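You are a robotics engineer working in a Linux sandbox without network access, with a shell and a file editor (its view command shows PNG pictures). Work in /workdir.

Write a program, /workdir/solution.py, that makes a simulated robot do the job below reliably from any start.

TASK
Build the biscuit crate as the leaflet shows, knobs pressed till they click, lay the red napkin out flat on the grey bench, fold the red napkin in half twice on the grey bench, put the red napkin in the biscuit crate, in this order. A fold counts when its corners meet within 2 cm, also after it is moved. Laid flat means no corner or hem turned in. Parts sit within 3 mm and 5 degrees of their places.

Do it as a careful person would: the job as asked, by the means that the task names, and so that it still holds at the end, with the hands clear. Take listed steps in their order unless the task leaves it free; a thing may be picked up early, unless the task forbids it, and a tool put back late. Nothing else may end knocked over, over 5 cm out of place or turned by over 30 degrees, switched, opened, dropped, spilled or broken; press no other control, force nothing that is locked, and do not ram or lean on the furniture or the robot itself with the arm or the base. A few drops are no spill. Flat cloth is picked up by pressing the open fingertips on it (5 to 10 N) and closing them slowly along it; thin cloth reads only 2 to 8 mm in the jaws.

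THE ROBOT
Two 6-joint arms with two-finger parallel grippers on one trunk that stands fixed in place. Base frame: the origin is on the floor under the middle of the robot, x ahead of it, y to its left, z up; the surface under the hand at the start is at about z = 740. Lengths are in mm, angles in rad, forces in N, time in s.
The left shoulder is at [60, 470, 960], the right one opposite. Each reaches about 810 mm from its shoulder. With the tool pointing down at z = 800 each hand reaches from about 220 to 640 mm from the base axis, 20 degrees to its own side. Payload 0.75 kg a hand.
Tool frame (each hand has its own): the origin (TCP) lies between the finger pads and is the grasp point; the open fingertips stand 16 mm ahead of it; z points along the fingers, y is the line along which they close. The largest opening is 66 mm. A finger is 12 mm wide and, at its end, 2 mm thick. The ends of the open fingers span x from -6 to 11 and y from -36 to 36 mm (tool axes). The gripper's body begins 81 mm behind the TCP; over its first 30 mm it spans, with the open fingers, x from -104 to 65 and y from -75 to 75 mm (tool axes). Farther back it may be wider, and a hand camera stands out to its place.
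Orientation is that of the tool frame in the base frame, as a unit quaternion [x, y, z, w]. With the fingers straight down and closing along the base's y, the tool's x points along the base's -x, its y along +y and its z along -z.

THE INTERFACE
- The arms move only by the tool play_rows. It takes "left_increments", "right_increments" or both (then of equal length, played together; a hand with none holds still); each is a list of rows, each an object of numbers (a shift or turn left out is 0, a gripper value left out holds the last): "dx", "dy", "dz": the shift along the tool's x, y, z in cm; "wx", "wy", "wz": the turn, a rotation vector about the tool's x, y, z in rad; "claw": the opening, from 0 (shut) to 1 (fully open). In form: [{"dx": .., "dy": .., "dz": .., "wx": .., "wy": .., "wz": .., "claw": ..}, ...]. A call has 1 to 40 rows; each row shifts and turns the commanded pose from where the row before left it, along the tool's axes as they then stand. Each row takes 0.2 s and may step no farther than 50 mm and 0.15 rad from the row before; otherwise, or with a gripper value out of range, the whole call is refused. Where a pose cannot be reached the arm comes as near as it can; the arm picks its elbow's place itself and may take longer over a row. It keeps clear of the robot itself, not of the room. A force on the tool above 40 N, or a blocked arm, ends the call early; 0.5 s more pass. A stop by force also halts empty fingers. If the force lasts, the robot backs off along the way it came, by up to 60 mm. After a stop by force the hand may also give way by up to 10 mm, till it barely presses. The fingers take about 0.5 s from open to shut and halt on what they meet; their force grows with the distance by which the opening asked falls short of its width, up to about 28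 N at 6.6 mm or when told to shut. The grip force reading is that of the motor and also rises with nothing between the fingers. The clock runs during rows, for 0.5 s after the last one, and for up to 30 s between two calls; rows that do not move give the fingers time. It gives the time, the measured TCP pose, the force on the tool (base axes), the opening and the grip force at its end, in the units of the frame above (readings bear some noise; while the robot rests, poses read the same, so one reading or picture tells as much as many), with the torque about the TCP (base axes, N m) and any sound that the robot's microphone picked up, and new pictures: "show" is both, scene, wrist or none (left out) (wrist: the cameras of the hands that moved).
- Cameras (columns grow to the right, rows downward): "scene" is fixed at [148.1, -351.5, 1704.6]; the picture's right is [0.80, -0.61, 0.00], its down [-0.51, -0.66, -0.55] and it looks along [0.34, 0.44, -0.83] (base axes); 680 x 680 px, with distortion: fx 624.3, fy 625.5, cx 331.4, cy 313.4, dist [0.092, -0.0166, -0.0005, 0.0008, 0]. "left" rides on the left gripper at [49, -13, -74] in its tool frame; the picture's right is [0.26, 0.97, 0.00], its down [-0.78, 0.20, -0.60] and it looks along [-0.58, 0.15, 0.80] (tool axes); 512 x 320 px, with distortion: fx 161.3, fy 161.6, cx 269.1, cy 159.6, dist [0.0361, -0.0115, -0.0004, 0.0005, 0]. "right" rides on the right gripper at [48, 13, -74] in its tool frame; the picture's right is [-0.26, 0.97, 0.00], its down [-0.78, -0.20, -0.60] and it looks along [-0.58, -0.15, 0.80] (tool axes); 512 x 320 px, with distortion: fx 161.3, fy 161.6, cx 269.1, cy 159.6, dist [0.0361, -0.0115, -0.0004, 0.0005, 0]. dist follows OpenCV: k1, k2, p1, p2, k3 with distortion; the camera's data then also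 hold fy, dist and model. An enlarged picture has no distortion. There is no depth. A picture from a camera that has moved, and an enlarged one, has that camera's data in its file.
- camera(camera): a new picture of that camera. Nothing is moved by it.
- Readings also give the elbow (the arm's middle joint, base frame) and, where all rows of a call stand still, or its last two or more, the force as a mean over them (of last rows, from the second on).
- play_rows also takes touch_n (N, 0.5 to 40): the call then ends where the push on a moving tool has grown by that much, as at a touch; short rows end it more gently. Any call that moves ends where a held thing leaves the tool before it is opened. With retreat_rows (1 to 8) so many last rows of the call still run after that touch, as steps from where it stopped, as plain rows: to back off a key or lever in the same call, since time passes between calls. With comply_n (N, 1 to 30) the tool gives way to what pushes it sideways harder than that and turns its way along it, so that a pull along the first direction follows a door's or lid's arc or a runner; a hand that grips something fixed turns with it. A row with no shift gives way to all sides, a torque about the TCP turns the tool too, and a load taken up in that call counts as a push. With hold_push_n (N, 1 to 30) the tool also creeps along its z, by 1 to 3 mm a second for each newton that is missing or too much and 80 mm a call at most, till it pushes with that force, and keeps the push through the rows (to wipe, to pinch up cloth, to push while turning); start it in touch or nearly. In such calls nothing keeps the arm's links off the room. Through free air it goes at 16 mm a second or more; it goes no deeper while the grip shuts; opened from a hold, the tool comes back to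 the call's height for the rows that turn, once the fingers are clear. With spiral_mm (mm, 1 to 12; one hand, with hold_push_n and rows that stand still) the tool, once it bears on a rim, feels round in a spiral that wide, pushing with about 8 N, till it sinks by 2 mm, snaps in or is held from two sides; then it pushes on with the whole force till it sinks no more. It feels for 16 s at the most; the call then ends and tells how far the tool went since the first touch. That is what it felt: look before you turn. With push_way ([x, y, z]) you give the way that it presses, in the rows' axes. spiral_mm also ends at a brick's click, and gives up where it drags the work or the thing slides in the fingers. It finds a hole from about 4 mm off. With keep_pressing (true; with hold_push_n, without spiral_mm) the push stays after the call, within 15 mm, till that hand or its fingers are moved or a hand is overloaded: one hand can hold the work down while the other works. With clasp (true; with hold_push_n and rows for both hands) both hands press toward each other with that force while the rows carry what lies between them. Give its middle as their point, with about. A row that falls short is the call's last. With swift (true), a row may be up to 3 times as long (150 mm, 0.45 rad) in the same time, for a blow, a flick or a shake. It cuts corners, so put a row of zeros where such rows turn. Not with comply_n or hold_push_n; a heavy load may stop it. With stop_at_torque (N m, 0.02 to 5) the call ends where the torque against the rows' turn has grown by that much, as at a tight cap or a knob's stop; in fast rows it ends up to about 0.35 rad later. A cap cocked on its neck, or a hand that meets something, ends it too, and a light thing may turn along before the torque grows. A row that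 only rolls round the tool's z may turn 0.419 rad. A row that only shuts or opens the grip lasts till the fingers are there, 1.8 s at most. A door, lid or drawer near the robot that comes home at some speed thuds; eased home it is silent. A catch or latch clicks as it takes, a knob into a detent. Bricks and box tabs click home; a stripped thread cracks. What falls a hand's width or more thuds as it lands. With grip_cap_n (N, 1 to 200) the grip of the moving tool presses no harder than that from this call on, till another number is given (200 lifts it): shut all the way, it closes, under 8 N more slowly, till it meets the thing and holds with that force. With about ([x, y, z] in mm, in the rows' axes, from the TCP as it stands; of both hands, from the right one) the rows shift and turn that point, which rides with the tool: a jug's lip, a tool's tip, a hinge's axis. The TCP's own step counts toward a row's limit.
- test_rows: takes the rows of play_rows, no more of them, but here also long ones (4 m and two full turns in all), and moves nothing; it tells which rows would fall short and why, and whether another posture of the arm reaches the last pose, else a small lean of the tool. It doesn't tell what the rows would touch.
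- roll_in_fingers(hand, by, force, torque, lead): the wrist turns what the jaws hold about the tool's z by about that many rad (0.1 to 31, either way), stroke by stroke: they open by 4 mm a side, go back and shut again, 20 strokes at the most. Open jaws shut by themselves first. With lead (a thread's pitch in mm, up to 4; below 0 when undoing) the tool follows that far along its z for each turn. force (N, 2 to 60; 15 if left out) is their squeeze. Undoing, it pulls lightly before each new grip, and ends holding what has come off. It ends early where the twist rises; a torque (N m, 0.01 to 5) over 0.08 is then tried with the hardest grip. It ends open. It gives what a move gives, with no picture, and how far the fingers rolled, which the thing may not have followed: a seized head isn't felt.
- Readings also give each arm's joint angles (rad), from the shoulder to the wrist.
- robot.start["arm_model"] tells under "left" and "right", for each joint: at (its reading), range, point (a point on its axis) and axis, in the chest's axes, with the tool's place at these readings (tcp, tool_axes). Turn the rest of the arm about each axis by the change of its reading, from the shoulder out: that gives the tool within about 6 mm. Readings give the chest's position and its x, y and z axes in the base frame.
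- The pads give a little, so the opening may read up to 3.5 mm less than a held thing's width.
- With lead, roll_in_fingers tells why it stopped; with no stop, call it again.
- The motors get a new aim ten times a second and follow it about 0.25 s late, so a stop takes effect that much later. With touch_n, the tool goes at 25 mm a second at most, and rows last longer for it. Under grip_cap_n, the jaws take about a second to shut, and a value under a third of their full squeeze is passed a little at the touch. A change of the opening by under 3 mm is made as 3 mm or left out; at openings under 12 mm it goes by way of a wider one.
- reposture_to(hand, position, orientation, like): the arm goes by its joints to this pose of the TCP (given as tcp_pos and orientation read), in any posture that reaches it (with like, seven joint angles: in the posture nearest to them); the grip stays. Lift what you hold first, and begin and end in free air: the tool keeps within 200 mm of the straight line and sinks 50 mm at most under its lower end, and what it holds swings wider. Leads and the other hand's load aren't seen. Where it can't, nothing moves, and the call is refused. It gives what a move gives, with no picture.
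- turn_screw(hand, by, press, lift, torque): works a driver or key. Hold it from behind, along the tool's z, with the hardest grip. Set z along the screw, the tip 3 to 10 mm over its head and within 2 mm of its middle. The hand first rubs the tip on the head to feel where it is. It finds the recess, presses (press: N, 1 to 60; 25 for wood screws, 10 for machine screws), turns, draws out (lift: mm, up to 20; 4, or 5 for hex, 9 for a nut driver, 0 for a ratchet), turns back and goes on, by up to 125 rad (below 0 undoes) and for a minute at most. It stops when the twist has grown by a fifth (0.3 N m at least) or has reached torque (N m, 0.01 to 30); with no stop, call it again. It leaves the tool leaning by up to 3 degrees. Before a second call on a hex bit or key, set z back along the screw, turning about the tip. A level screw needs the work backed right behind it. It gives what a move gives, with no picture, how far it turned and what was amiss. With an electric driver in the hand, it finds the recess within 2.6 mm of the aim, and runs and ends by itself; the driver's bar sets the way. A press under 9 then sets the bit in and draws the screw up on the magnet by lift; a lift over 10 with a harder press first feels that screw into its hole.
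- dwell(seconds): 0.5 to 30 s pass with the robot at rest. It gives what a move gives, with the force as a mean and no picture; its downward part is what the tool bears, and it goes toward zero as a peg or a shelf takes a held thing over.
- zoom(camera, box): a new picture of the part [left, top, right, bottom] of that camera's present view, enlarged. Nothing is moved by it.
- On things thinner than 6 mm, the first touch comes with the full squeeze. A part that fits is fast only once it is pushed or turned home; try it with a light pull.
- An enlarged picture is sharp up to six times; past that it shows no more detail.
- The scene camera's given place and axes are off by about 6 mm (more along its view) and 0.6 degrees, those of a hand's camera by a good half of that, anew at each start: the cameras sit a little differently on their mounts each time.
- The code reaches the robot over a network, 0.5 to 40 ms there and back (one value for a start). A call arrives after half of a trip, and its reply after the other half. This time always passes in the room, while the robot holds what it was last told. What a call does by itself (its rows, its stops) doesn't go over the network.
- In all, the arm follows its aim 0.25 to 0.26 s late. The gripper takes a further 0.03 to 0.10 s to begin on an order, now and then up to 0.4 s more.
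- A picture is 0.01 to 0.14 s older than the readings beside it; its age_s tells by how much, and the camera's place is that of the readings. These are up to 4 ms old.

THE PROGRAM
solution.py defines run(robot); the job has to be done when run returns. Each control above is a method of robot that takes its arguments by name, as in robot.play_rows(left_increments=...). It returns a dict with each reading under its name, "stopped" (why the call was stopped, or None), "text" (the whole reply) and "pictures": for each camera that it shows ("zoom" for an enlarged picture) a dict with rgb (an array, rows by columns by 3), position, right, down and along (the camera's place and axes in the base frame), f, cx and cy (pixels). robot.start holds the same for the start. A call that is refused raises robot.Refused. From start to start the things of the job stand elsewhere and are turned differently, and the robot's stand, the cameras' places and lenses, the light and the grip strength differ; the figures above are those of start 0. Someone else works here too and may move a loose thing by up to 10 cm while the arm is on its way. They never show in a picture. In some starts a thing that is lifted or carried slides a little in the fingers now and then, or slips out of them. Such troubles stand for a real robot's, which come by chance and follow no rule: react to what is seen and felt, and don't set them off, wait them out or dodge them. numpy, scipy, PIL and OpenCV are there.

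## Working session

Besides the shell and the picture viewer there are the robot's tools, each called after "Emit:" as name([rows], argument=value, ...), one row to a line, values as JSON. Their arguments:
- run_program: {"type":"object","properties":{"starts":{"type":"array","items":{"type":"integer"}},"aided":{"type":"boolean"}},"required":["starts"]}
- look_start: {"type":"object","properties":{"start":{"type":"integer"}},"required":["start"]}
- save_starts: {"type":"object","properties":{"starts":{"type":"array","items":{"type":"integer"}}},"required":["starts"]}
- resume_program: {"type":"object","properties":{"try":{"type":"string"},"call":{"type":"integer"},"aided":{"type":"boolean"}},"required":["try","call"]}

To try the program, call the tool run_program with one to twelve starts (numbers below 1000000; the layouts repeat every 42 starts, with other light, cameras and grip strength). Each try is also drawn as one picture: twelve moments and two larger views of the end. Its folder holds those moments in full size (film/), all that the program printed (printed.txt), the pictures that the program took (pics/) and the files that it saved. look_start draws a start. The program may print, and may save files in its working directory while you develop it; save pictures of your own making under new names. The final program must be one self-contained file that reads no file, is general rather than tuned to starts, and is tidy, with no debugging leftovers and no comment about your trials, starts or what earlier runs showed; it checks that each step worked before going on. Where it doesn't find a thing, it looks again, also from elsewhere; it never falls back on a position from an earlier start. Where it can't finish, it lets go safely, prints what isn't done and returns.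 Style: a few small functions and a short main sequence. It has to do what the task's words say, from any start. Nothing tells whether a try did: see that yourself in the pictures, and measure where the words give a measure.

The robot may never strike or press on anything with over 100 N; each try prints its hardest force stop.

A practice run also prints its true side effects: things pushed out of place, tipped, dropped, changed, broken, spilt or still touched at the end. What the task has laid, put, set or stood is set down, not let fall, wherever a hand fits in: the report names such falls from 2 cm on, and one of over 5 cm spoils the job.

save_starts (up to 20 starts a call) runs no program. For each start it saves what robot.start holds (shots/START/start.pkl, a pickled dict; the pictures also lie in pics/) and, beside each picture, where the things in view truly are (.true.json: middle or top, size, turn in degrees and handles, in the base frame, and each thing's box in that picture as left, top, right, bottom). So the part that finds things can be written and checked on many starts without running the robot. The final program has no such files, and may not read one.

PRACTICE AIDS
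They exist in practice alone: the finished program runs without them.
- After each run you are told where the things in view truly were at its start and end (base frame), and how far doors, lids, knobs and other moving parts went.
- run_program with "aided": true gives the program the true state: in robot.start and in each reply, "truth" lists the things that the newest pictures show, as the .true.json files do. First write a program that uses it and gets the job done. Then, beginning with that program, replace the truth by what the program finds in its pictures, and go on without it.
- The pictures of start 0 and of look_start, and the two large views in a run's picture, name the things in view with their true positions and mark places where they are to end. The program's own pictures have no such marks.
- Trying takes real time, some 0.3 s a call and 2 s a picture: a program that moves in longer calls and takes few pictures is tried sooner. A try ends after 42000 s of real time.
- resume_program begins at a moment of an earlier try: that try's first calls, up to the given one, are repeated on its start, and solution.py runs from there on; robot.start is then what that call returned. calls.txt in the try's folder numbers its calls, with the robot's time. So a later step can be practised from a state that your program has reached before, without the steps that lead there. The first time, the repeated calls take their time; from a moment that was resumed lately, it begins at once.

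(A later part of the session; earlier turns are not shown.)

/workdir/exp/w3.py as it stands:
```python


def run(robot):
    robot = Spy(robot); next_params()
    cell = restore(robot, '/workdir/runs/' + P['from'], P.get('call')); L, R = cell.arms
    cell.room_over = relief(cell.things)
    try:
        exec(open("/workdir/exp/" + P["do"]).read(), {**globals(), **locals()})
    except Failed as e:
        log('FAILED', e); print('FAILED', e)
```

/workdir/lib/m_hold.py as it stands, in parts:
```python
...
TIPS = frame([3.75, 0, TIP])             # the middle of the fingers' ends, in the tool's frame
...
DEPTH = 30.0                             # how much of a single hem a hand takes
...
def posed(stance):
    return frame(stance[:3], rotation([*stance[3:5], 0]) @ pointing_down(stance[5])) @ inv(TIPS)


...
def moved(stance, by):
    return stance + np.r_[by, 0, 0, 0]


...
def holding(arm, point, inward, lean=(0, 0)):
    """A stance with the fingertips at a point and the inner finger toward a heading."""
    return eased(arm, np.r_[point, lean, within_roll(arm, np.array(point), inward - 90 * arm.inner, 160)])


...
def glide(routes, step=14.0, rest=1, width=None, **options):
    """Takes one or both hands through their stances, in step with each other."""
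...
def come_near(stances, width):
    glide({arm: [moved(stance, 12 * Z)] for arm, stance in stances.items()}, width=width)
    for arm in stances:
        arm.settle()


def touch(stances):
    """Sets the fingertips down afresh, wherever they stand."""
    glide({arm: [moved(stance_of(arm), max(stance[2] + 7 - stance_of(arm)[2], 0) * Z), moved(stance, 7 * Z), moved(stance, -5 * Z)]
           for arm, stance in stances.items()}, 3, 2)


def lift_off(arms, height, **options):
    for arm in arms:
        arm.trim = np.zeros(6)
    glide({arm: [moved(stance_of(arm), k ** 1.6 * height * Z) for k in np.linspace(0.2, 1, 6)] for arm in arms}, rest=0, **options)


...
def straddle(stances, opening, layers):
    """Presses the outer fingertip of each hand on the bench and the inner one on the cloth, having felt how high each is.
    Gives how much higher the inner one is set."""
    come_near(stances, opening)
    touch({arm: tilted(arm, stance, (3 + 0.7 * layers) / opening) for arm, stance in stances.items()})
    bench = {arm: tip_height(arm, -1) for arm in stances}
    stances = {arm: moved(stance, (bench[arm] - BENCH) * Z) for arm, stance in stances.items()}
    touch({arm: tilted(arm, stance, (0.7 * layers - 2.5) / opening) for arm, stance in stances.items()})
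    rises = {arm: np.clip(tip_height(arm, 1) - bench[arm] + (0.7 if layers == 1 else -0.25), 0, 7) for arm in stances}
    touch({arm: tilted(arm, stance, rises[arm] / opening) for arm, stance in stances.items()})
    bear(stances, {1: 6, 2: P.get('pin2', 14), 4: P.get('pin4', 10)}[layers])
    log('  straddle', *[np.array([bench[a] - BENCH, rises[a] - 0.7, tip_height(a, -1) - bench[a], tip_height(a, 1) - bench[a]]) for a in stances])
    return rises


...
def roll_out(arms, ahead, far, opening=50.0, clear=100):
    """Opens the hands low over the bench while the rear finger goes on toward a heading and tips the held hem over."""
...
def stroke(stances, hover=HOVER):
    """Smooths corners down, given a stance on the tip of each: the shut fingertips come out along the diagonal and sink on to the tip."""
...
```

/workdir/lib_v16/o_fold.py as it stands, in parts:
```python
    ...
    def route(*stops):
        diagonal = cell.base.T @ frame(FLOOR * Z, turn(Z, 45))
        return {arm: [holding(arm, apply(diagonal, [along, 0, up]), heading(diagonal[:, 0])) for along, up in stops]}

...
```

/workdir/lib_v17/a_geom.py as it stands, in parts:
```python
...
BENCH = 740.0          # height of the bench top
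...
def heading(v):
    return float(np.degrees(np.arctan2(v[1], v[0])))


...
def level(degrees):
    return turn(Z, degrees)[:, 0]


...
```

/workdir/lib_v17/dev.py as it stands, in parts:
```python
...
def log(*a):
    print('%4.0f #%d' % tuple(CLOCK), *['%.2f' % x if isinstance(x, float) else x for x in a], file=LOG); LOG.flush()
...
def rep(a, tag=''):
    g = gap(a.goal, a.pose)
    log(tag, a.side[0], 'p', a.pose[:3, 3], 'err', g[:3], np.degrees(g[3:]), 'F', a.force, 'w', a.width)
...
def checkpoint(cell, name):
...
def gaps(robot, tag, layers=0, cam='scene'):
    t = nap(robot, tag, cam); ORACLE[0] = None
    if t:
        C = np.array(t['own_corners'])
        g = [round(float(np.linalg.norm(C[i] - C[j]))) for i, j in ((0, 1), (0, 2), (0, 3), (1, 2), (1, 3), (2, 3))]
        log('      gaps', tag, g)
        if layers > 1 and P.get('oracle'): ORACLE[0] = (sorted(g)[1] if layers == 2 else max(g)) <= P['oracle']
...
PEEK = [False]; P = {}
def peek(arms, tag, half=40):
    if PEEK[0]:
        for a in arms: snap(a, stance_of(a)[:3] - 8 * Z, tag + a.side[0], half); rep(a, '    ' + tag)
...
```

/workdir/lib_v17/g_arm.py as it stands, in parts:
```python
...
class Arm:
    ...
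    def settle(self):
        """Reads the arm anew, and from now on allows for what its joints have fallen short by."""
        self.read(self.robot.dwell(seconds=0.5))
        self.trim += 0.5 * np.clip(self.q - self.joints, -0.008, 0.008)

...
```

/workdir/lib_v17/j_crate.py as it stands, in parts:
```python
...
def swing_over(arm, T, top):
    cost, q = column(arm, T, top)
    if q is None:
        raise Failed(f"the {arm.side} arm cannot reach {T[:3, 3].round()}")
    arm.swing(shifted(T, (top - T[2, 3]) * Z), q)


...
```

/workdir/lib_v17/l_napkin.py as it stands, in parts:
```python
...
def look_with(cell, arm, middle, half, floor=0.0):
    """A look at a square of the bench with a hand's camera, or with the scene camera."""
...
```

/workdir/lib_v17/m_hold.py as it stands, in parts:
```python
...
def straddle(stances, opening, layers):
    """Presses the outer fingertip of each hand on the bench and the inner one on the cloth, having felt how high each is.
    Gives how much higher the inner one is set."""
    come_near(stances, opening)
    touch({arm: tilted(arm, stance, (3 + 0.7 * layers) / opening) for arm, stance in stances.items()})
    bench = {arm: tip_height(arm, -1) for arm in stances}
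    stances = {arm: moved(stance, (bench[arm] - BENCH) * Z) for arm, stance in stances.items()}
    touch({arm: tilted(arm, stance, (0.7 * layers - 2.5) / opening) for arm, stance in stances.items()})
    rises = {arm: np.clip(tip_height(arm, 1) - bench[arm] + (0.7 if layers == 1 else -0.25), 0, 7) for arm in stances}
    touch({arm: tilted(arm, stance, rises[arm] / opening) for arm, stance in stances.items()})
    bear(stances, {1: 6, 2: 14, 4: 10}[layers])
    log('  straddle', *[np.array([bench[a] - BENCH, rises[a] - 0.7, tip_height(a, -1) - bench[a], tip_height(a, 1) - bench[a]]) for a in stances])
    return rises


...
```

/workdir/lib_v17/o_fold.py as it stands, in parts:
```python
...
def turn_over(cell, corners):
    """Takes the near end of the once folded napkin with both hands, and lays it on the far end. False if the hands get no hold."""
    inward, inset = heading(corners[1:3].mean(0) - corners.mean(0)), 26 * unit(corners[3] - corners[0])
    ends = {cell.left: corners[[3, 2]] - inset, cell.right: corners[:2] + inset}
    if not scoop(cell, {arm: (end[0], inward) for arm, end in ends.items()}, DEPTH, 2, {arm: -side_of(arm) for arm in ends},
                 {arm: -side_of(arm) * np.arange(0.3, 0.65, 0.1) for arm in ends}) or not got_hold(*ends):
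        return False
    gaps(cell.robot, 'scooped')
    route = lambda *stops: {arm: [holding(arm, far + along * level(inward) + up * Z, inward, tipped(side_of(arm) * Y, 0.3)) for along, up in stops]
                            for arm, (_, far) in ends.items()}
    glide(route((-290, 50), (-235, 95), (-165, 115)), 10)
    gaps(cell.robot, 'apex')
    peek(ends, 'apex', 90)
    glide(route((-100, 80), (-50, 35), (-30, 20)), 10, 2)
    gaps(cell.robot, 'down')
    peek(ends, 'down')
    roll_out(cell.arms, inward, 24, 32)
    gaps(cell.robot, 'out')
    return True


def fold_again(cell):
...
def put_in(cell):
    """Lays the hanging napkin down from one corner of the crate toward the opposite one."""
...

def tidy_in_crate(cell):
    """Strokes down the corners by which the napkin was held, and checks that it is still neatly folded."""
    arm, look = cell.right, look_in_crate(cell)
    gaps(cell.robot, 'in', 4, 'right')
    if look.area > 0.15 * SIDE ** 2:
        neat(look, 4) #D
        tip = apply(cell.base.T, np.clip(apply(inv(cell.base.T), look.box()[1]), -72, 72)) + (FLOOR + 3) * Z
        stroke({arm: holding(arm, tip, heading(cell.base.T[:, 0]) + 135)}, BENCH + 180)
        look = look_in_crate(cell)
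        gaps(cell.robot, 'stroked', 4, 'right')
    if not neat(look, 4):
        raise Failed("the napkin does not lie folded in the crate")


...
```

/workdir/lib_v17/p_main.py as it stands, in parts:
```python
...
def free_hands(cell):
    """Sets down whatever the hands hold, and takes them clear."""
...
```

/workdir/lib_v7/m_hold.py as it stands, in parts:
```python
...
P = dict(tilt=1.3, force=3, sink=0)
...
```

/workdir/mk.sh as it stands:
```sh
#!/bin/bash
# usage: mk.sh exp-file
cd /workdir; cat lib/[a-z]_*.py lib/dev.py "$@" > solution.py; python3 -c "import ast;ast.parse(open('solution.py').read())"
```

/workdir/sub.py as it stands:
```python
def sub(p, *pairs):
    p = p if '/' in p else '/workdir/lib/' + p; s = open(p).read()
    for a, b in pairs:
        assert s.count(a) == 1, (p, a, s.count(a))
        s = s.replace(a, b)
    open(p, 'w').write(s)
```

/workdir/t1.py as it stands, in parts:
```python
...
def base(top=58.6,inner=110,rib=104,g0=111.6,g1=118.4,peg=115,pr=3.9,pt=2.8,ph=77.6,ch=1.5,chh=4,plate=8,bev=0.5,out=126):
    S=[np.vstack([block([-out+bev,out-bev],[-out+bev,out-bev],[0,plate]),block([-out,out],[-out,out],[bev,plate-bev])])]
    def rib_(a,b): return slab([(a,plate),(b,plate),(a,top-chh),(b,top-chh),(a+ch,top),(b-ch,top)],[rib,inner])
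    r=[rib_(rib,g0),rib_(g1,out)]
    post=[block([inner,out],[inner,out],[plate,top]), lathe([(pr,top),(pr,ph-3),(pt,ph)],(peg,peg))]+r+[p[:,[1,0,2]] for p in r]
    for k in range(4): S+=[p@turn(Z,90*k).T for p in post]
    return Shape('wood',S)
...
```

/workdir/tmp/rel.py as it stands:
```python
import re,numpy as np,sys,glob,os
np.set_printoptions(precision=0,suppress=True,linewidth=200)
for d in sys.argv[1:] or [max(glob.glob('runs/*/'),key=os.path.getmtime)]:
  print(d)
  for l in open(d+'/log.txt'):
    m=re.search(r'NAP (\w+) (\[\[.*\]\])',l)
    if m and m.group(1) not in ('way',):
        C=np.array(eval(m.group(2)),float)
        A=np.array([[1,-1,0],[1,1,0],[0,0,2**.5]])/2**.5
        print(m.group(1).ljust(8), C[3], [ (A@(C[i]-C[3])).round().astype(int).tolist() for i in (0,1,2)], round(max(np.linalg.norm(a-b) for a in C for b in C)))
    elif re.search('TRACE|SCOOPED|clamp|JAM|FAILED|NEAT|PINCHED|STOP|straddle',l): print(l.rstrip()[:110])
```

```bash
cd /workdir; cat lib/l_napkin.py; cat lib/n_flat.py
```

```text
# ---------------------------------------------------------------- seeing the napkin

SIDE, CHECK, STRIPE = 327.0, 38.5, 12.0  # the napkin's side, and the pitch and width of its pale stripes
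DOT = 1.5                                # mm to a pixel of the map
MAP = np.stack(np.meshgrid(np.arange(190, 730, DOT), np.arange(-700, 380, DOT), [BENCH + 1]), -1)[:, :, 0]


def weave(u, v):
    """The dye at a point, measured from the napkin's white corner: 0 is white or off the napkin, 1 is red."""
    inside = (np.minimum(u, v) > 0) & (np.maximum(u, v) < SIDE)
    return np.float32(inside * (0.5 * (u % CHECK > STRIPE) + 0.5 * (v % CHECK > STRIPE)))


def disc(radius):
    return cv2.getStructuringElement(cv2.MORPH_ELLIPSE, (2 * int(radius / DOT) + 1,) * 2)


def sample(chart, points):
    """The values of a map at a sheet of points."""
    return cv2.remap(np.float32(chart), np.float32((points[..., :2] - MAP[0, 0, :2]) / DOT), None, cv2.INTER_LINEAR)


def patch(T, half):
    """A square sheet of points round the origin of T, one for each pixel."""
    span = np.arange(-int(half / DOT), int(half / DOT) + 1) * DOT
    return apply(T, np.stack(np.meshgrid(span, span, [0]), -1)[:, :, 0])


def unlike(dye, free, pattern, weights):
    """For each place of a pattern on a map, how much they differ where the view is free, and how much of the view is free."""
    over = lambda chart, kernel: cv2.filter2D(np.float32(chart), -1, np.float32(kernel), borderType=cv2.BORDER_CONSTANT)
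    seen = np.maximum(over(free, weights), 1e-3)
    squares = over(free * dye ** 2, weights) - 2 * over(free * dye, weights * pattern) + over(free, weights * pattern ** 2)
    return np.sqrt(np.maximum(squares, 0) / seen), seen / weights.sum()


class Look:
    """The bench as it would look from straight above: its dye, where the view is free, and where the napkin is."""

    def __init__(self, things, picture, eye, floor=0.0, forearm=()):
        at = np.float32(picture.project(MAP + floor * Z, eye) - 0.5)
        flat = lambda image: cv2.remap(np.float32(image), at, None, cv2.INTER_LINEAR)
        hidden = (paint(things, lambda p: picture.project(p, eye), eye, tuple(picture.size)) >= 0) | (picture.likeness("robot") > 0.5)
        for point in forearm:
            radius = 26 * picture.f / max(apply(inv(eye), point)[2], 50)
            hidden |= cv2.circle(np.zeros(hidden.shape, np.uint8), picture.project(point, eye).astype(int).tolist(), int(radius), 1, -1) > 0
        self.free = flat(~ndimage.binary_dilation(ndimage.binary_opening(hidden, iterations=2), iterations=3)) > 0.99
        self.dye = flat(picture.likeness("pink") + picture.likeness("red")) * self.free / 2
        cloth = (self.dye > 0.25) & (cv2.dilate(np.uint8(self.dye > 0.75), disc(14)) > 0)
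        labels = ndimage.label(cv2.morphologyEx(np.uint8(cloth), cv2.MORPH_CLOSE, disc(9)))[0]
        self.mask = ndimage.binary_fill_holes(labels == 1 + np.argmax(np.bincount(labels.ravel(), minlength=2)[1:]))
        self.points = MAP[self.mask]
        self.area = len(self.points) * DOT ** 2
        self.whole = self.area > 0.1 * SIDE ** 2 and np.sum(cv2.dilate(np.uint8(self.mask), disc(6)) & ~self.free) < 0.004 * len(self.points)
        self.picture, self.eye = picture, eye #D

    def outline(self):
        pixels = max(cv2.findContours(np.uint8(self.mask), cv2.RETR_EXTERNAL, cv2.CHAIN_APPROX_NONE)[0], key=len)[:, 0]
        return ndimage.gaussian_filter1d(MAP[pixels[:, 1], pixels[:, 0]], 2, axis=0, mode="wrap")

    def rim(self):
        """Places all round the outline, each with the heading into the cloth and how well the stripes run with the outline there."""
        outline, places = self.outline(), []
        for point, way in list(zip(outline, np.roll(outline, -14, axis=0) - np.roll(outline, 14, axis=0)))[::8]:
            inward = max(heading(way) + 90, heading(way) - 90, key=lambda h: sample(self.mask, patch(frame(point + 9 * level(h)), 6)).sum())
            dye = sample(self.dye, patch(frame(point + 27 * level(inward), turn(Z, inward)), 26))
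            places.append((point, inward, (dye.mean(0).var() + dye.mean(1).var()) / (dye.var() + 1e-3)))
        return places

    def corners(self):
        """The napkin's own corners that lie open on the bench, the clearest first: how unlike the pattern each is,
        and its pose (x and y along its hems)."""
        window = tuple(slice(s.start, s.stop, 2) for s in ndimage.find_objects(cv2.dilate(np.uint8(self.mask), disc(45)))[0])
        trials = []
        for number, angle in itertools.product(range(4), range(0, 360, 4)):
            local = patch(frame(R=turn(Z, -angle)), 58)
            depth = local[..., :2].min(-1)
            weights = (depth > -13) * ramp(np.linalg.norm(local, axis=-1), 58, 30)
            uv = (local - [SIDE / 2, SIDE / 2, 0]) @ turn(Z, 90 * number).T + SIDE / 2
            pattern = cv2.GaussianBlur(weave(uv[..., 0], uv[..., 1]), (0, 0), 1.2)
            differs, seen = unlike(self.dye[window], self.free[window], pattern[::2, ::2], weights[::2, ::2])
            trials.append(np.where(seen > 0.85, differs, 1))
        least, which = np.min(trials, axis=0), np.argmin(trials, axis=0)
        best = (least < 0.2) & (least == ndimage.minimum_filter(least, int(30 / DOT)))
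        found = [(float(d), frame(p, turn(Z, 4 * (k % 90)))) for d, p, k in zip(least[best], MAP[window][best], which[best])]
        return sorted(found, key=lambda corner: corner[0])

    def squares(self, least=0.55):
        """The middles of the red squares, of which at least so much is to be seen."""
        _, _, stats, middles = cv2.connectedComponentsWithStats(np.uint8(self.mask & (self.dye > 0.75)), connectivity=4)
        share = stats[:, 4] * (DOT / (CHECK - STRIPE)) ** 2
        return MAP[0, 0, :2] + DOT * middles[(share > least) & (share < 1.45)]

    def edge(self, point, inward):
        """Where the napkin begins along a line through a point; None if it does not begin near there."""
        steps = np.arange(-36, 37.0)
        line_up = apply(frame(point, turn(Z, inward)), np.stack(np.meshgrid(steps, np.arange(-13, 14), [0]), -1)[:, :, 0])
        cloth = (2 * (sample(self.dye, line_up).mean(0) > 0.2) - 1) * (sample(self.free, line_up).mean(0) > 0.5)
        at = np.argmin(np.cumsum(cloth))
        if 8 <= at < len(steps) - 9 and cloth[at - 8:at].mean() < -0.5 < 0.5 < cloth[at + 1:at + 9].mean():
            return point + (steps[at] + 0.5) * level(inward)

    def box(self):
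        """The four corners of the napkin as it lies: near right, far right, far left, near left."""
        points = np.c_[cv2.boxPoints(cv2.minAreaRect(np.float32(self.points[:, :2]))), [BENCH + 1] * 4]
        return self.trued(points[[np.argmax(points @ level(wrap(heading(points[1] - points[0]), 90) + a)) for a in (-135, -45, 45, 135)]])

    def trued(self, points):
        """Four rough corners, each moved on to the edges next to it where these are to be seen."""
        corners = points.copy()
        for i, side in itertools.product(range(4), (-1, 1)):
            along, across = (unit(points[(i + k) % 4] - points[i]) for k in (side, -side))
            found = self.edge(points[i] + 30 * along + 8 * across, heading(across))
            corners[i] += 0 if found is None else (found - points[i]) @ across * across
        return corners


def grid_of(places):
    """Numbers the middles of red squares by row and column, from 0. Also gives the grid's two steps."""
    steps = (places[:, None] - places).reshape(-1, 2) @ [1, 1j]
    axes = turn(Z, np.degrees(np.angle((steps[np.abs(np.abs(steps) - CHECK) < 5] ** 4).sum())) / 4)[:2, :2]
    checks = places @ axes / CHECK
    numbers = np.round(checks - np.angle(np.exp(2j * np.pi * checks).sum(0)) / (2 * np.pi))
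    return numbers - numbers.min(0), CHECK * axes.T


def lies_flat(look):
    """Whether all the napkin's squares are to be seen, in rows of their full length, with no corner or hem missing round them."""
    places = look.squares()
    log('   squares', len(places), 'area', look.area / SIDE ** 2)
    if len(places) != 64:
        return False
    numbers, steps = grid_of(places)
    if np.any(numbers.max(0) != 7) or len(np.unique(numbers, axis=0)) < 64:
        return False
    rows, bends = places[np.lexsort(numbers.T)].reshape(8, 8, 2), places - numbers @ steps
    shortest = np.linalg.norm([rows[0] - rows[-1], rows[:, 0] - rows[:, -1]], axis=-1).min()

    def spread(checks):
        weights = np.exp(-2.5 * np.linalg.norm(checks[..., None, :] - numbers, axis=-1))
        return checks @ steps + weights @ bends / weights.sum(-1, keepdims=True)

    uv = np.stack(np.meshgrid(*[np.arange(-9, SIDE + 9, DOT)] * 2, indexing="ij"), -1)
    pattern, checks = weave(uv[..., 0], uv[..., 1]), (uv - (CHECK + STRIPE) / 2) / CHECK
    sheets = [sample(look.dye, spread(np.where(flips, 7 - checks, checks))) for flips in itertools.product((0, 1), repeat=2)]
    dye = min(sheets, key=lambda sheet: np.abs(sheet - pattern).mean())
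    missing = cv2.distanceTransform(np.uint8((dye < 0.15) & (cv2.blur(pattern, (3, 3)) > 0.2)), cv2.DIST_L2, 5).max() * DOT
    log('   flat: ripple', float(np.ptp(bends, axis=0).max()), 'missing', float(missing), 'short', float(7 * CHECK - shortest))
    return missing < 4.4 and shortest > 7 * CHECK - 7


def look_with(cell, arm, middle, half, floor=0.0):
    """A look at a square of the bench with a hand's camera, or with the scene camera."""
    picture, eye = cell.views([np.r_[middle[:2], BENCH] + block([-half, half], [-half, half], [0])], [arm] if arm else [], not arm)[0]
    things = [thing for thing in cell.things if thing is not cell.base or not floor]
    look = Look(things, picture, eye.T, floor, () if arm else cell.right.bones(cell.right.joints)[1])
    draw_look(look, middle, half)
    return look


def look_over(cell, arm, spot, half=190, floor=0.0):
    """A look from above with a free hand."""
    target = np.r_[spot[:2], BENCH]
    distance, steepest = (400, 88) if floor else (140 + half, 75)
    poses = [aimed(arm, target, distance, heading(arm.shoulder - target), elevation) for elevation in (steepest, 65, 55, 45)]
    arm.swing(next((T for T in poses if arm.posture(T) is not None), poses[-1]))
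    arm.grip(OPENING, 1)
    return look_with(cell, arm, target, half, floor)


def find_napkin(cell, near=(455, 0), half=360):
    """Looks for the napkin with the scene camera, and with the hands' cameras where that does not show all of it."""
    cell.room_over = relief(cell.things)
    clear_view(cell, near)
    looks = [look_with(cell, None, near, half)]
    for spot in ((480, -250), (620, -400), (470, 80)):
        park(*cell.arms)
        if looks[-1].whole:
            return looks[-1]
        spot = looks[-1].points.mean(0) if looks[-1].area > 0.04 * SIDE ** 2 else spot
        looks.append(look_over(cell, cell.left if spot[1] > -120 else cell.right, spot, 260))
    park(*cell.arms)
    look = max(looks, key=lambda look: look.area)
    if look.area < 0.1 * SIDE ** 2:
        raise Failed("the napkin is not to be seen")
    return look


# ---------------------------------------------------------------- laying the napkin flat

MIDDLE = np.array([450, 0, BENCH + 1])   # where the napkin is laid out and folded
SPAN = SIDE - 2 * DEPTH + 2              # how far apart the hands are when they hold the two ends of a hem


def by_corner(T):
    """The places on a corner's two hems where it can be taken, each with the heading into the cloth."""
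    return [(apply(T, (DEPTH - 1) * hem), heading(T[:3, :3] @ inward)) for hem, inward in ((X, Y), (Y, X))]


def hardship(cell, arm, hem, inners=(1, -1)):
    return footing(cell, arm, hem[0] + (DEPTH / 2 - 7) * level(hem[1]), hem[1], DEPTH + 16, inners)[0]


def take_best(cell, offers, depth=DEPTH):
    """Of offers (cost, arm, place on the napkin's edge), takes the one that is easiest. Gives the arm, or None."""
    offers = sorted(((cost + cell.chance.uniform(0, 0.7) + 5 * sum(np.linalg.norm(hem[0] - spot) < 25 for spot in cell.missed), arm, hem)
                     for cost, arm, hem in offers), key=lambda offer: offer[0])
    rated = [(cost + hardship(cell, arm, hem), arm, hem) for cost, arm, hem in offers[:24]]
    cost, arm, hem = min(rated, key=lambda offer: offer[0], default=(np.inf, None, None))
    log('take best', cost, arm and arm.side, hem)
    if cost < 9:
        taken = scoop(cell, {arm: hem}, depth) and got_hold(arm)
        cell.missed = [] if taken else cell.missed[-3:] + [hem[0]]
        return arm if taken else None


def corner_offers(corners, arms):
    return [(50 * max(differs - 0.13, 0), arm, hem) for differs, T in corners for hem in by_corner(T) for arm in arms]


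def rim_offers(look, arms, away_from):
    """Places on the napkin's outline: the cheapest are those on a hem, far from a given point."""
    rim = look.rim()
    far = np.array([np.linalg.norm(point - away_from) for point, _, _ in rim])
    return [(4.5 - 2 * hemlike + (far.max() - d) / 30, arm, (point, inward)) for (point, inward, hemlike), d in zip(rim, far) for arm in arms]


def side_offers(look, tail, arm):
    """Places on the outline of the trailed napkin, about a third of a hem's length from its end."""
    for point, inward, hemlike in look.rim():
        far = np.linalg.norm(point - tail)
        if 80 < far < 150:
            yield abs(far - 112) / 25 + 4 * (1 - hemlike), arm, (point, inward)


def trail(arm, start, end, twist=0.0):
    """Lifts the napkin till it hangs free from one hand, and lowers it on a slope from one place to another,
    so that its lowest corner lies open behind."""
    start, end, now = np.r_[start, BENCH], np.r_[end, BENCH], stance_of(arm)
    x, y, facing = min(now[0], 590), now[1], now[5] + 90 * arm.inner
    stops = [x, max(y, -400), BENCH + 200], [x, max(y, -380), BENCH + 445], [x, max(y, min(start[1], -190)), BENCH + 445]
    stances = [holding(arm, stop, facing) for stop in stops]
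    arm.inner, inward = -side_of(arm), heading(start - end) + twist
    glide({arm: stances + [holding(arm, start + 445 * Z, inward)]}, 22, 5)
    nap(arm.robot, 'hung')
    glide({arm: [holding(arm, start + k * (end - start) + up * Z, inward) for k, up in ((0.25, 385), (0.6, 270), (1, 120))]})


def put_aside(cell):
    """Sees to it that the napkin is out of the crate's way, at the far right of the bench."""
    for _ in range(8):
        look = find_napkin(cell, (480, -270))
        nap(cell.robot, 'aside')
        log('in lane', np.sum(look.points[:, 0] < 535) * DOT ** 2, look.area)
        if np.sum(look.points[:, 0] < 535) * DOT ** 2 < 300:
            return
        arm = take_best(cell, corner_offers(look.corners(), [cell.right]) + rim_offers(look, [cell.right], look.points.mean(0)))
        if arm:
            trail(arm, (632, -215), (640, -410))
            let_go(arm)
    raise Failed("the napkin is in the crate's way")


def abreast(cell):
    """How each hand's inner finger has to point for the hands to stand side by side without twisting what they hold."""
    turned = wrap(90 - heading(stance_of(cell.left) - stance_of(cell.right)))
    return {arm: np.clip(stance_of(arm)[5] + turned + 44 * side_of(arm), -146, 146) - 44 * side_of(arm) + 90 * arm.inner for arm in cell.arms}


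def hands_apart(cell):
    return np.linalg.norm((stance_of(cell.left) - stance_of(cell.right))[:3])


def draw_out(cell, span, unsure=None):
    """Hangs the napkin from both hands in front of the bench, and draws it on to the bench over the edge, which wipes it open.
    A hand that may have either hem of its corner is turned toward the other hand."""
    inwards = {arm: -75 * side_of(arm) if arm is unsure else inward for arm, inward in abreast(cell).items()}
    route = lambda *stops: {arm: [holding(arm, [x, side_of(arm) * span / 2, BENCH + up], inward) for x, up in stops] for arm, inward in inwards.items()}
    log('lay out', span, [round(wrap(v)) for v in inwards.values()])
    back_off(cell.arms, 130)
    glide(route((380, 345), (210, 345)), 24, 2)
    nap(cell.robot, 'hang2')
    glide(route((210, 150), (260, 80)), 18)
    glide(route((400, 45), (540, 34), (602, 24)))


def lay_out(cell, span=SPAN, unsure=None):
    draw_out(cell, span, unsure)
    roll_out(cell.arms, 0, 24, 32)


def by_the_tail(cell, other):
    """With the hem beside the opposite corner in the other hand, the napkin hangs with a neighbouring corner lowest.
    Drawn out, it shows that corner, and the other hand takes it. False if no corner lies open there."""
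    log('span')
    draw_out(cell, min(hands_apart(cell) + 8, 300))
    nap(cell.robot, 'tri')
    let_go(other)
    for _ in range(2):
        look = look_over(cell, other, (400, 0))
        apex = look.points[np.argmin(look.points[:, 0])]
        near = [(differs, T) for differs, T in look.corners() if T[0, 3] < min(apex[0] + 45, 450)]
        log('apex', apex, [(round(d, 2), T[:2, 3].round()) for d, T in near])
        if take_best(cell, corner_offers(near, [other]) + (rim_offers(look, [other], apex + 400 * X) if apex[0] < 410 else [])):
            return True
    return False


def next_corner(cell, holder):
    """With one corner in a hand, trails the napkin over the bench and gets a neighbouring corner into the other hand.
    Where the first hand turns out to hold no corner, the other takes over by the trailing end. Gives the hand that was first, or None."""
    for _ in range(7):
        other, side = cell.other(holder), side_of(holder)
        park(other)
        trail(holder, (320, -150 * side), (575, 205 * side), cell.chance.uniform(-40, 40))
        nap(cell.robot, 'kite')
        look, head = look_over(cell, other, (420, -20 * side), 210), stance_of(holder)[:3] * [1, 1, 0] + BENCH * Z
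        if look.area < 0.1 * SIDE ** 2 or np.linalg.norm(look.points - head, axis=1).min() > 130:
            break
        tail = look.points[np.argmax((look.points - head) @ [-0.6, -0.8 * side, 0])]
        length, corners = np.linalg.norm(tail - head), [(c, np.linalg.norm(c[1][:3, 3] - head)) for c in look.corners()]
        flanks = [c for c, far in corners if c[0] < 0.165 and 170 < far < min(length - 70, 275)]
        log('KITE', length, tail, [(round(c[0], 2), round(far)) for c, far in corners], 'flanks', len(flanks), 'hems', 1)
        if length <= 335:
            offers = corner_offers([c for c, far in corners if far > 170], [other]) + rim_offers(look, [other], head + 100 * Z)
            if not any(take_best(cell, offers) for _ in range(2)):
                break
            let_go(holder)
            holder = other
        elif take_best(cell, corner_offers(flanks, [other])) or take_best(cell, side_offers(look, tail, other)) and by_the_tail(cell, other):
            return holder
    let_go(holder)


def pluck_up(cell, look):
    """Pinches the napkin somewhere well inside its outline. Gives the arm, or None."""
    inside = MAP[cv2.erode(np.uint8(look.mask), disc(22)) > 0]
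    spot = cell.chance.choice(inside if len(inside) else look.points)
    arm = cell.left if spot[1] > 0 else cell.right
    return arm if pluck(cell, arm, spot) and got_hold(arm) else None


def hem_hold(cell, arm, inner, look, corners, end, toward, inward):
    """Where a hand takes a hem by one end: next to a corner that lies open, or else well away from it.
    Gives a cost, whether it is next to the corner, and the place."""
    outline = look.outline()
    ways = [(4.0, False, (outline[np.argmin(np.linalg.norm(outline - end - 80 * unit(toward - end), axis=1))], inward))]
    for differs, T in corners:
        if np.linalg.norm(T[:3, 3] - end) < 50 and abs(wrap(heading(T[:, 0]) - inward, 90)) < 25:
            ways += [(25 * max(differs - 0.12, 0) + abs(wrap(hold[1] - inward)) / 90, True, hold) for hold in by_corner(T)]
    return min(((cost + hardship(cell, arm, hold, [inner]), at_corner, hold) for cost, at_corner, hold in ways), key=lambda way: way[0])


def lay_anew(cell, look):
    """Takes a napkin that lies fairly open by its near or its far hem, and lays it out again."""
    box, corners, offers = look.box(), look.corners(), []
    for ends, inners in itertools.product((box[[3, 0]], box[[2, 1]]), ((-1, 1), (1, 1), (-1, -1))):
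        inward = heading(box.mean(0) - ends.mean(0))
        costs, at_corners, holds = zip(*(hem_hold(cell, arm, inner, look, corners, *pair, inward)
                                         for arm, inner, pair in zip(cell.arms, inners, (ends, ends[::-1]))))
        if np.linalg.norm(holds[0][0] - holds[1][0]) > (218 if sum(inners) else 166):
            offers.append((sum(costs) + cell.chance.uniform(0, 2), all(at_corners), holds, inners))
    cost, by_corners, holds, inners = min(offers, key=lambda offer: offer[0], default=(np.inf, False, None, None))
    log('take hem', cost, by_corners, holds, inners, [round(o[0], 1) for o in offers], [(round(d, 2), T[:2, 3].round()) for d, T in corners])
    if cost < 16 and scoop(cell, dict(zip(cell.arms, holds)), inners=dict(zip(cell.arms, inners))) and got_hold(*cell.arms):
        lay_out(cell, SPAN if by_corners else hands_apart(cell) + 6)


def open_up(cell, look):
    """Gets two neighbouring corners of a crumpled or folded napkin into the hands, and lays it out."""
    holder = take_best(cell, corner_offers(look.corners(), cell.arms) + rim_offers(look, cell.arms, look.points.mean(0)))
    holder = holder or pluck_up(cell, look)
    holder = holder and next_corner(cell, holder)
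    if holder:
        lay_out(cell, unsure=holder)


def in_place(corners):
    """Whether the napkin lies about square to the robot, where both hands can take it by the middle."""
    return np.all(np.abs(corners.mean(0) - MIDDLE)[:2] < 40) and abs(heading(corners[1] - corners[0])) < 14


def smooth(cell, corners):
    """Strokes the corners of the open napkin down, two at a time."""
    for pair in (corners[[3, 0]], corners[[2, 1]]):
        stances = {}
        for arm, corner in zip(cell.arms, pair):
            _, stance, arm.inner = footing(cell, arm, corner, heading(corners.mean(0) - corner), 0)
            stances.update({} if stance is None else {arm: stance})
        if stances:
            stroke(stances)


def lay_flat(cell):
    """Works on the napkin, however it lies, till it is flat. Gives its corners."""
    near = (520, -150)
    while cell.has_time():
        look, near = find_napkin(cell, near), MIDDLE
        nap(cell.robot, 'round')
        if len(look.squares()) > 61 and in_place(look.box()):
            lies_flat(look) #D
            smooth(cell, look.box())
            look = find_napkin(cell, MIDDLE)
            nap(cell.robot, 'smooth')
            if lies_flat(look) and in_place(look.box()):
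                checkpoint(cell, 'flat')
                return look.box()
        cell.layings = (cell.layings + 1) % 6 if look.area > 0.62 * SIDE ** 2 else 0
        (lay_anew if cell.layings else open_up)(cell, look)
    raise Failed("the napkin is not laid flat")
```

```bash
cd /workdir; cat > tmp/e.py <<'EOF'
from sub import sub
sub('m_hold.py', ("{1: 6, 2: P.get('pin2', 14), 4: P.get('pin4', 10)}[layers]", "{1: 6, 2: 14, 4: 10}[layers]"))
sub('o_fold.py',
("""for arm, end in ends.items()}, DEPTH, 2, {arm""", """for arm, end in ends.items()}, 48, 2, {arm"""),
("""    glide(route((-290, 50), (-235, 95), (-165, 115)), 10)
    gaps(cell.robot, 'apex')
    peek(ends, 'apex', 90)
    glide(route((-100, 80), (-50, 35), (-30, 20)), 10, 2)
""", """    glide(route((-280, 45), (-235, 85), (-172, 105), (-116, 75), (-92, 52)), 10, 2)
    gaps(cell.robot, 'apex')
    for arm, end in ends.items():    # the napkin has crept while it was taken up
        edge = look_with(cell, arm, end[1], 60).edge(end[1], inward + 180)
        log('   far edge', end[1], edge)
        end[1] = end[1] - 10 * level(inward) if edge is None else edge
    glide(route((-60, 35), (-40, 20)), 10, 2)
"""),
("roll_out(cell.arms, inward, 24, 32)\n    gaps", "roll_out(cell.arms, inward, 34, 44)\n    gaps"),
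("""        stroke({arm: holding(arm, tip, heading(cell.base.T[:, 0]) + 135)}, BENCH + 180)
""", """        wipe(arm, tip, heading(cell.base.T[:, 0]) + 135)
"""),
("""def tidy_in_crate(cell):
    \"\"\"Strokes down""", """def wipe(arm, tip, inward):
    \"\"\"Feels how high the folded napkin lies, and passes just over it to its loose corner, which lays a curled tip down.\"\"\"
    start = holding(arm, tip + 45 * level(inward), inward)
    swing_over(arm, posed(start), BENCH + 180)
    glide({arm: [moved(start, 40 * Z)]}, 14, 0, 0)
    come_near({arm: start}, 0)
    touch({arm: start})
    top = moved(start, ((arm.pose @ TIPS)[2, 3] - start[2]) * Z)
    log('  wipe at', top[2] - start[2])
    glide({arm: [moved(top, 6 * Z)]}, 3, 1)
    arm.settle()
    glide({arm: [moved(top, 4 * Z - 40 * level(inward))]}, 4)
    rep(arm, '  wiped')
    lift_off([arm], 40)


def tidy_in_crate(cell):
    \"\"\"Wipes down"""),
)
EOF
python3 tmp/e.py; cat exp/d_all.py; grep -n "def settle" -A22 lib/g_arm.py
```

```text
PEEK[0] = True
stow_napkin(cell); log('STOWED')
185:    def settle(self):
186-        """Reads the arm anew, and from now on allows for what its joints have fallen short by."""
187-        self.read(self.robot.dwell(seconds=0.5))
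188-        self.trim += 0.5 * np.clip(self.q - self.joints, -0.008, 0.008)
189-
190-    def relax(self, rows=2):
191-        """Stops pushing on whatever the tool touches."""
192-        self.play(line(self.goal, self.pose, step=6) + [self.pose] * rows, lead=False)
193-
194-    def leaning(self, force):
195-        """The aim at which the tool, which rests on something, pushes on it with this force."""
196-        slopes = np.array([gap(links(self.q)[2], links(self.q + 1e-4 * d)[2])[:3] / 1e-4 for d in np.eye(6)])
197-        self.trim = slopes @ force / STIFFNESS
198-        return self.aim_for(self.q, False)
199-
200-    def lean_on(self, force):
201-        aims = [self.aim] + line(self.aim, self.leaning(force), step=2.5)
202-        return send({self: [self.goal]}, {self: aims + aims[-1:]})
203-
204-    def rise(self, height, step=25.0):
205-        """Goes straight up as far as the arm can, and the rest of the way by raising its upper arm."""
206-        path = [self.goal] + line(self.goal, shifted(self.goal, max(height - self.goal[2, 3], 0) * Z), step=step)
207-        while len(path) > 1 and self.postures(path, self.q, SLACK) is None:
```

```bash
cd /workdir; cat > exp/d_f3.py <<'EOF'
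PEEK[0] = True
fold_again(cell); checkpoint(cell, 'twice'); put_in(cell); checkpoint(cell, 'in'); tidy_in_crate(cell); log('STOWED'); free_hands(cell)
EOF
echo '[{"from":"135_start13/once758.pkl","call":777,"do":"d_f3.py","oracle":70}]' > tmp/params.json; ./mk.sh exp/w3.py
```

```text
(no output)
```

Emit:
resume_program(try="135_start13", call=777, aided=true)

```text
start 13: the program ran to its end; ended at 1191 s after 107 calls; force stops 0; side effects: none; picture: runs/138_start13/film.png
truly, at the start (base frame, mm): crate base middle [464.0, 87.0, 779.0], turned -101.0 degrees; green fir side middle [499.0, 437.0, 773.0], turned 0.0 degrees; red star side middle [499.0, 402.0, 773.0], turned 0.0 degrees; cream arched side middle [499.0, 367.0, 784.0], turned 0.0 degrees; green fir side middle [500.0, 332.0, 773.0], turned 0.0 degrees; handle rail middle [499.0, 518.0, 781.0], turned 0.0 degrees; handle rail middle [499.0, 475.0, 781.0], turned 0.0 degrees; red corner knob middle [296.0, 506.0, 751.0], turned -63.0 degrees; red corner knob middle [282.0, 429.0, 751.0], turned -5.0 degrees; red corner knob middle [377.0, 285.0, 751.0], turned -68.0 degrees; red corner knob middle [286.0, 331.0, 751.0], turned 159.0 degrees; red napkin middle [483.0, -229.0, 757.0], its own corners [[441.0, -255.0, 740.0], [388.0, -229.0, 757.0], [434.0, -199.0, 771.0], [572.0, -304.0, 741.0]], 25% lying open; grey bench top [645.0, 30.0, 740.0], turned 90.0 degrees; biscuit crate top [464.0, 87.0, 749.0], turned -101.0 degrees; crate parts board middle [474.0, 422.0, 750.0], turned -90.0 degrees
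truly, at the end (base frame, mm): crate base middle [370.0, -406.0, 779.0], turned -93.0 degrees; green fir side middle [364.0, -521.0, 775.0], turned 177.0 degrees; red star side middle [255.0, -401.0, 775.0], turned -93.0 degrees; cream arched side middle [485.0, -410.0, 786.0], turned 87.0 degrees; green fir side middle [375.0, -291.0, 775.0], turned -3.0 degrees; handle rail middle [364.0, -521.0, 821.0], turned 177.0 degrees; handle rail middle [375.0, -291.0, 822.0], turned -3.0 degrees; red corner knob middle [249.0, -515.0, 823.0], turned 47.0 degrees; red corner knob middle [490.0, -296.0, 823.0], turned 63.0 degrees; red corner knob middle [479.0, -526.0, 823.0], turned -50.0 degrees; red corner knob middle [260.0, -286.0, 823.0], turned 121.0 degrees; red napkin middle [367.0, -408.0, 755.0], its own corners [[435.0, -488.0, 765.0], [409.0, -466.0, 750.0], [430.0, -481.0, 751.0], [433.0, -487.0, 761.0]], 25% lying open; grey bench top [645.0, 30.0, 740.0], turned 90.0 degrees; biscuit crate top [370.0, -406.0, 749.0], turned -93.0 degrees; crate parts board middle [474.0, 422.0, 750.0], turned -90.0 degrees
```

```bash
cd /workdir; grep -v "NAP\|TRUTH" runs/138_start13/log.txt | cut -c1-170; python3 tmp/rel.py runs/138_start13 | grep -v '#'; ls runs/138_start13/*.jpg
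```

```text
   0 #0 PARAMS {'from': '135_start13/once758.pkl', 'call': 777, 'do': 'd_f3.py', 'oracle': 70}
1037 #782       gaps laid2 [337, 339, 6, 4, 333, 335]
1037 #782 NEAT 2 [ 3.6  4.6 11.8 13.8] squares 33 regular 33 [4.  4.8 4.8 4.8 6.2 6.4]
1037 #782 strip [-1.7 -5.5  0.   0.   0.  -4.7]
1037 #782   plan left 0.59 [305.6  64.  743.5  -0.3   0.   85.4] -1
1037 #782   plan right 0.79 [296.2 -50.7 743.5   0.3  -0.  -94.6] 1
1044 #787   edges (array([288.6,  65.4, 741. ]), -4.576245914085548) (array([279.3, -49.3, 741. ]), -4.576245914085548) [289.1  65.3 741. ] [280.8 -49.4 741. ]
1044 #787   plan left 0.59 [306.1  64.  743.5  -0.3   0.   85.4] -1
1044 #787   plan right 0.77 [297.7 -50.8 743.5   0.3  -0.  -94.6] 1
1058 #794   straddle [1.  0.3 0.1 1.3] [1.6 1.1 0.3 2.1]
1062 #795    STOP play_rows stopped in row 15 (right hand): the held thing left the tool; the commanded pose is now the measured one
1063 #797     g l p [328.   68.9 755.5] err [-5.7 -1.2 -0.3] [ 0.1  0.4 -0.6] F [ 0.  -1.3 29.7] w 4.60
1063 #798     g r p [314.2 -59.2 756.7] err [-8.5  1.9  0.1] [-0.1  0.2  1.1] F [-6.8  2.2 27.7] w 7.30
1065 #799   clamp [(4.3, 15.6), (4.0, 10.3)]
1067 #800   SCOOPED 48 [4.3, 4.0] [5.0, 4.0] [10.3, 8.6]
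1067 #801     up l p [331.1  70.1 776.5] err [-2.5 -0.  -3.3] [ 0.4  0.6 -0.3] F [-1.3  1.1 -6.3] w 5.00
1067 #802     up r p [322.4 -60.2 777.9] err [-0.3  0.9 -2.7] [-0.   0.  -0.1] F [ 0.6  3.2 -6.5] w 4.00
1067 #803       gaps scooped [279, 280, 7, 3, 281, 282]
1073 #805       gaps apex [91, 91, 6, 3, 94, 93]
1073 #806    far edge [626.4  38.8 741. ] [611.   40.1 741. ]
1073 #807    far edge [619. -77. 741.] [605.5 -75.9 741. ]
1076 #809       gaps down [43, 43, 4, 3, 45, 45]
1076 #810     down l p [562.4  55.2 764.5] err [-4.5  0.3 -7.3] [ 0.3  0.7 -0.2] F [ 3.  -3.7  3. ] w 5.00
1076 #811     down r p [561.2 -81.3 771.2] err [-0.8  2.1 -1.7] [-0.1  0.   0.3] F [13.4  9.6 -5.3] w 4.00
1080 #814       gaps out [28, 27, 15, 2, 18, 17]
1080 #814 CHECKPOINT twice
1084 #818       gaps laid4 [28, 27, 15, 2, 18, 17]
1084 #818 NEAT 4 [ 3.8  4.7  4.8 10.8] squares 17 regular 16 [ 4.9  5.4  5.5  6.5  6.5 17.5]
1104 #829       gaps laid4 [28, 27, 16, 2, 19, 17]
1104 #829 NEAT 4 [ 2.3  3.3  5.3 10.3] squares 18 regular 17 [ 3.8  4.6  5.3  5.7  8.5 14.2]
1104 #829   plan right 0.02 [ 466.6 -133.3  742.    -0.     0.    24.1] 1
1108 #832   edges (array([ 473.9, -149.8,  741. ]), 114.11451875367509) [ 470.4 -142.   741. ]
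1108 #832   plan right 0.02 [ 463.1 -125.6  742.    -0.     0.    24.1] 1
1121 #838   straddle [ 0.4  1.6 -0.2  2.3]
1125 #839    STOP play_rows stopped in row 15 (right hand): the held thing left the tool; the commanded pose is now the measured one
1125 #841     g r p [ 458.4 -102.5  757.1] err [ 2.4 -2.1 -0.1] [ 0.1  0.1 -0.5] F [ 1.4 -2.7 22.3] w 6.90
1127 #842   clamp [(4.3, 8.5)]
1129 #843   SCOOPED 50 [4.3] [4.0] [7.0]
1129 #844     up r p [ 454.3 -101.5  775.8] err [-1.6 -1.1 -5.4] [-0.3  0.3  0.1] F [ 9.2  7.9 -6.3] w 4.00
1129 #845       gaps scooped [49, 43, 23, 9, 26, 22]
1131 #848       gaps peeled [48, 42, 23, 9, 26, 21]
1131 #848 BEHIND 0.00 1.00
1136 #850       gaps hang [48, 42, 23, 9, 25, 20]
1145 #853 crate 0 0.64 [-0.1  0.   0.1]
1155 #856       gaps laid [48, 42, 23, 9, 26, 21]
1155 #857     laid r p [ 415.1 -434.9  783.7] err [ 0.6 -1.  -2.3] [-0.2  0.  -0.1] F [-7.4 -0.2  3.5] w 4.00
1162 #860 CHECKPOINT in
1165 #865       gaps in [40, 28, 11, 22, 31, 19]
1165 #865 NEAT 4 [ 8.8 30.6 31.4 38.8] squares 16 regular 16 [2.1 2.2 2.4 3.4 3.5 6.5]
1174 #870   wipe at 2.03
1179 #873   wiped r p [ 441.6 -464.4  775.7] err [-0.5 -0.5  1.7] [-0.1  0.  -0.1] F [-8.6  0.9  2.4] w 0.00
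1186 #879       gaps stroked [37, 16, 5, 26, 34, 12]
1186 #879 NEAT 4 [10.3 29.1 30.5 37.3] squares 16 regular 16 [1.7 2.4 2.4 2.9 3.9 6.6]
1186 #879 STOWED
runs/138_start13
laid2    [277. -82. 745.] [[-2, -4, -4], [255, 214, -4], [257, 216, -1]] 339
scooped  [317. -81. 767.] [[-1, 4, -6], [216, 179, -26], [216, 180, -23]] 282
apex     [516. -99. 790.] [[-1, 3, -5], [62, 51, -49], [63, 52, -46]] 94
down     [ 556. -100.  757.] [[-1, 3, -3], [34, 24, -16], [35, 25, -13]] 45
out      [ 607. -103.  756.] [[-12, 5, 7], [-4, -10, -15], [-3, -8, -14]] 28
laid4    [ 607. -103.  756.] [[-12, 5, 7], [-4, -10, -15], [-3, -8, -14]] 28
laid4    [ 468. -152.  756.] [[-11, 9, 7], [-8, -8, -15], [-6, -7, -14]] 28
scooped  [ 443. -118.  784.] [[1, 7, 22], [-8, -2, -25], [-4, 6, -21]] 49
peeled   [ 437. -101.  816.] [[-4, 8, 21], [-3, -4, -25], [0, 3, -21]] 48
hang     [ 389.  -14. 1070.] [[-2, -2, 23], [-4, 7, -24], [-1, 11, -17]] 48
laid     [ 402. -450.  791.] [[-6, 6, 21], [-1, -6, -25], [-1, 3, -21]] 48
in       [ 428. -484.  765.] [[4, 1, 10], [-28, 2, -14], [-8, 11, -14]] 40
stroked  [ 433. -487.  761.] [[2, 1, 4], [-32, -2, -11], [-6, 2, -10]] 37
runs/138_start13/p0797_gl.jpg
runs/138_start13/p0798_gr.jpg
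runs/138_start13/p0801_upl.jpg
runs/138_start13/p0802_upr.jpg
runs/138_start13/p0810_downl.jpg
runs/138_start13/p0811_downr.jpg
runs/138_start13/p0841_gr.jpg
runs/138_start13/p0844_upr.jpg
runs/138_start13/p0857_laidr.jpg
runs/138_start13/v0781_look.jpg
runs/138_start13/v0786_look.jpg
runs/138_start13/v0787_look.jpg
runs/138_start13/v0806_look.jpg
runs/138_start13/v0807_look.jpg
runs/138_start13/v0817_look.jpg
runs/138_start13/v0828_look.jpg
runs/138_start13/v0832_look.jpg
runs/138_start13/v0847_look.jpg
runs/138_start13/v0864_look.jpg
runs/138_start13/v0878_look.jpg
```

```bash
cd /workdir; grep "NAP" runs/138_start13/log.txt | cut -c1-170; cd runs/138_start13; python3 ../../show.py 260 p0797_gl.jpg p0798_gr.jpg p0802_upr.jpg p0811_downr.jpg v0817_look.jpg v0832_look.jpg p0841_gr.jpg p0844_upr.jpg p0857_laidr.jpg v0864_look.jpg v0878_look.jpg 2>&1 | tail -1; ls tmp 2>/dev/null; cat ../../show.py
```

```text
1037 #782    NAP laid2 [[273, -83, 741], [609, -111, 741], [611, -111, 744], [277, -82, 745]] 0.51 748.00
1067 #803    NAP scooped [[319, -78, 761], [596, -107, 741], [597, -107, 744], [317, -81, 767]] 0.44 782.00
1073 #805    NAP apex [[517, -96, 785], [596, -107, 741], [597, -107, 744], [516, -99, 790]] 0.26 805.00
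1076 #809    NAP down [[557, -97, 754], [597, -107, 741], [598, -107, 744], [556, -100, 757]] 0.24 776.00
1080 #814    NAP out [[602, -91, 763], [597, -107, 741], [599, -107, 742], [607, -103, 756]] 0.26 763.00
1084 #818    NAP laid4 [[602, -91, 763], [597, -107, 741], [599, -107, 742], [607, -103, 756]] 0.26 763.00
1104 #829    NAP laid4 [[467, -138, 763], [457, -152, 741], [459, -153, 742], [468, -152, 756]] 0.26 763.00
1129 #845    NAP scooped [[449, -114, 806], [436, -114, 759], [444, -111, 763], [443, -118, 784]] 0.23 806.00
1131 #848    NAP peeled [[440, -93, 837], [432, -102, 791], [439, -99, 795], [437, -101, 816]] 0.21 837.00
1136 #850    NAP hang [[386, -14, 1093], [391, -6, 1046], [396, -5, 1053], [389, -14, 1070]] 0.11 1093.00
1155 #856    NAP laid [[402, -441, 812], [397, -453, 766], [403, -447, 770], [402, -450, 791]] 0.22 812.00
1165 #865    NAP in [[432, -486, 775], [410, -463, 751], [430, -471, 751], [428, -484, 765]] 0.25 775.00
1186 #879    NAP stroked [[435, -488, 765], [409, -466, 750], [430, -481, 751], [433, -487, 761]] 0.25 769.00
(1352, 780)
import sys, glob
from PIL import Image, ImageDraw
# show.py width file... : packs pictures in rows, scaled to a height
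H=int(sys.argv[1]); W=1400
ims=[]
for f in sys.argv[2:]:
    i=Image.open(f).convert('RGB')
    if '_s_' in f: i=i.crop((130,130,600,600))
    k=min(H/i.height, W/i.width); i=i.resize((int(i.width*k),int(i.height*k)),Image.LANCZOS)
    ImageDraw.Draw(i).text((3,3),'/'.join(f.split('/')[-2:])[4:-4],fill=(0,0,255)); ims.append(i)
x=y=0; pos=[]
for i in ims:
    if x+i.width>W: x=0;y+=H
    pos.append((x,y)); x+=i.width
M=Image.new('RGB',(max(p[0]+i.width for p,i in zip(pos,ims)),y+H))
for p,i in zip(pos,ims): M.paste(i,p)
M.save('/workdir/tmp/m.jpg',quality=88); print(M.size)
```

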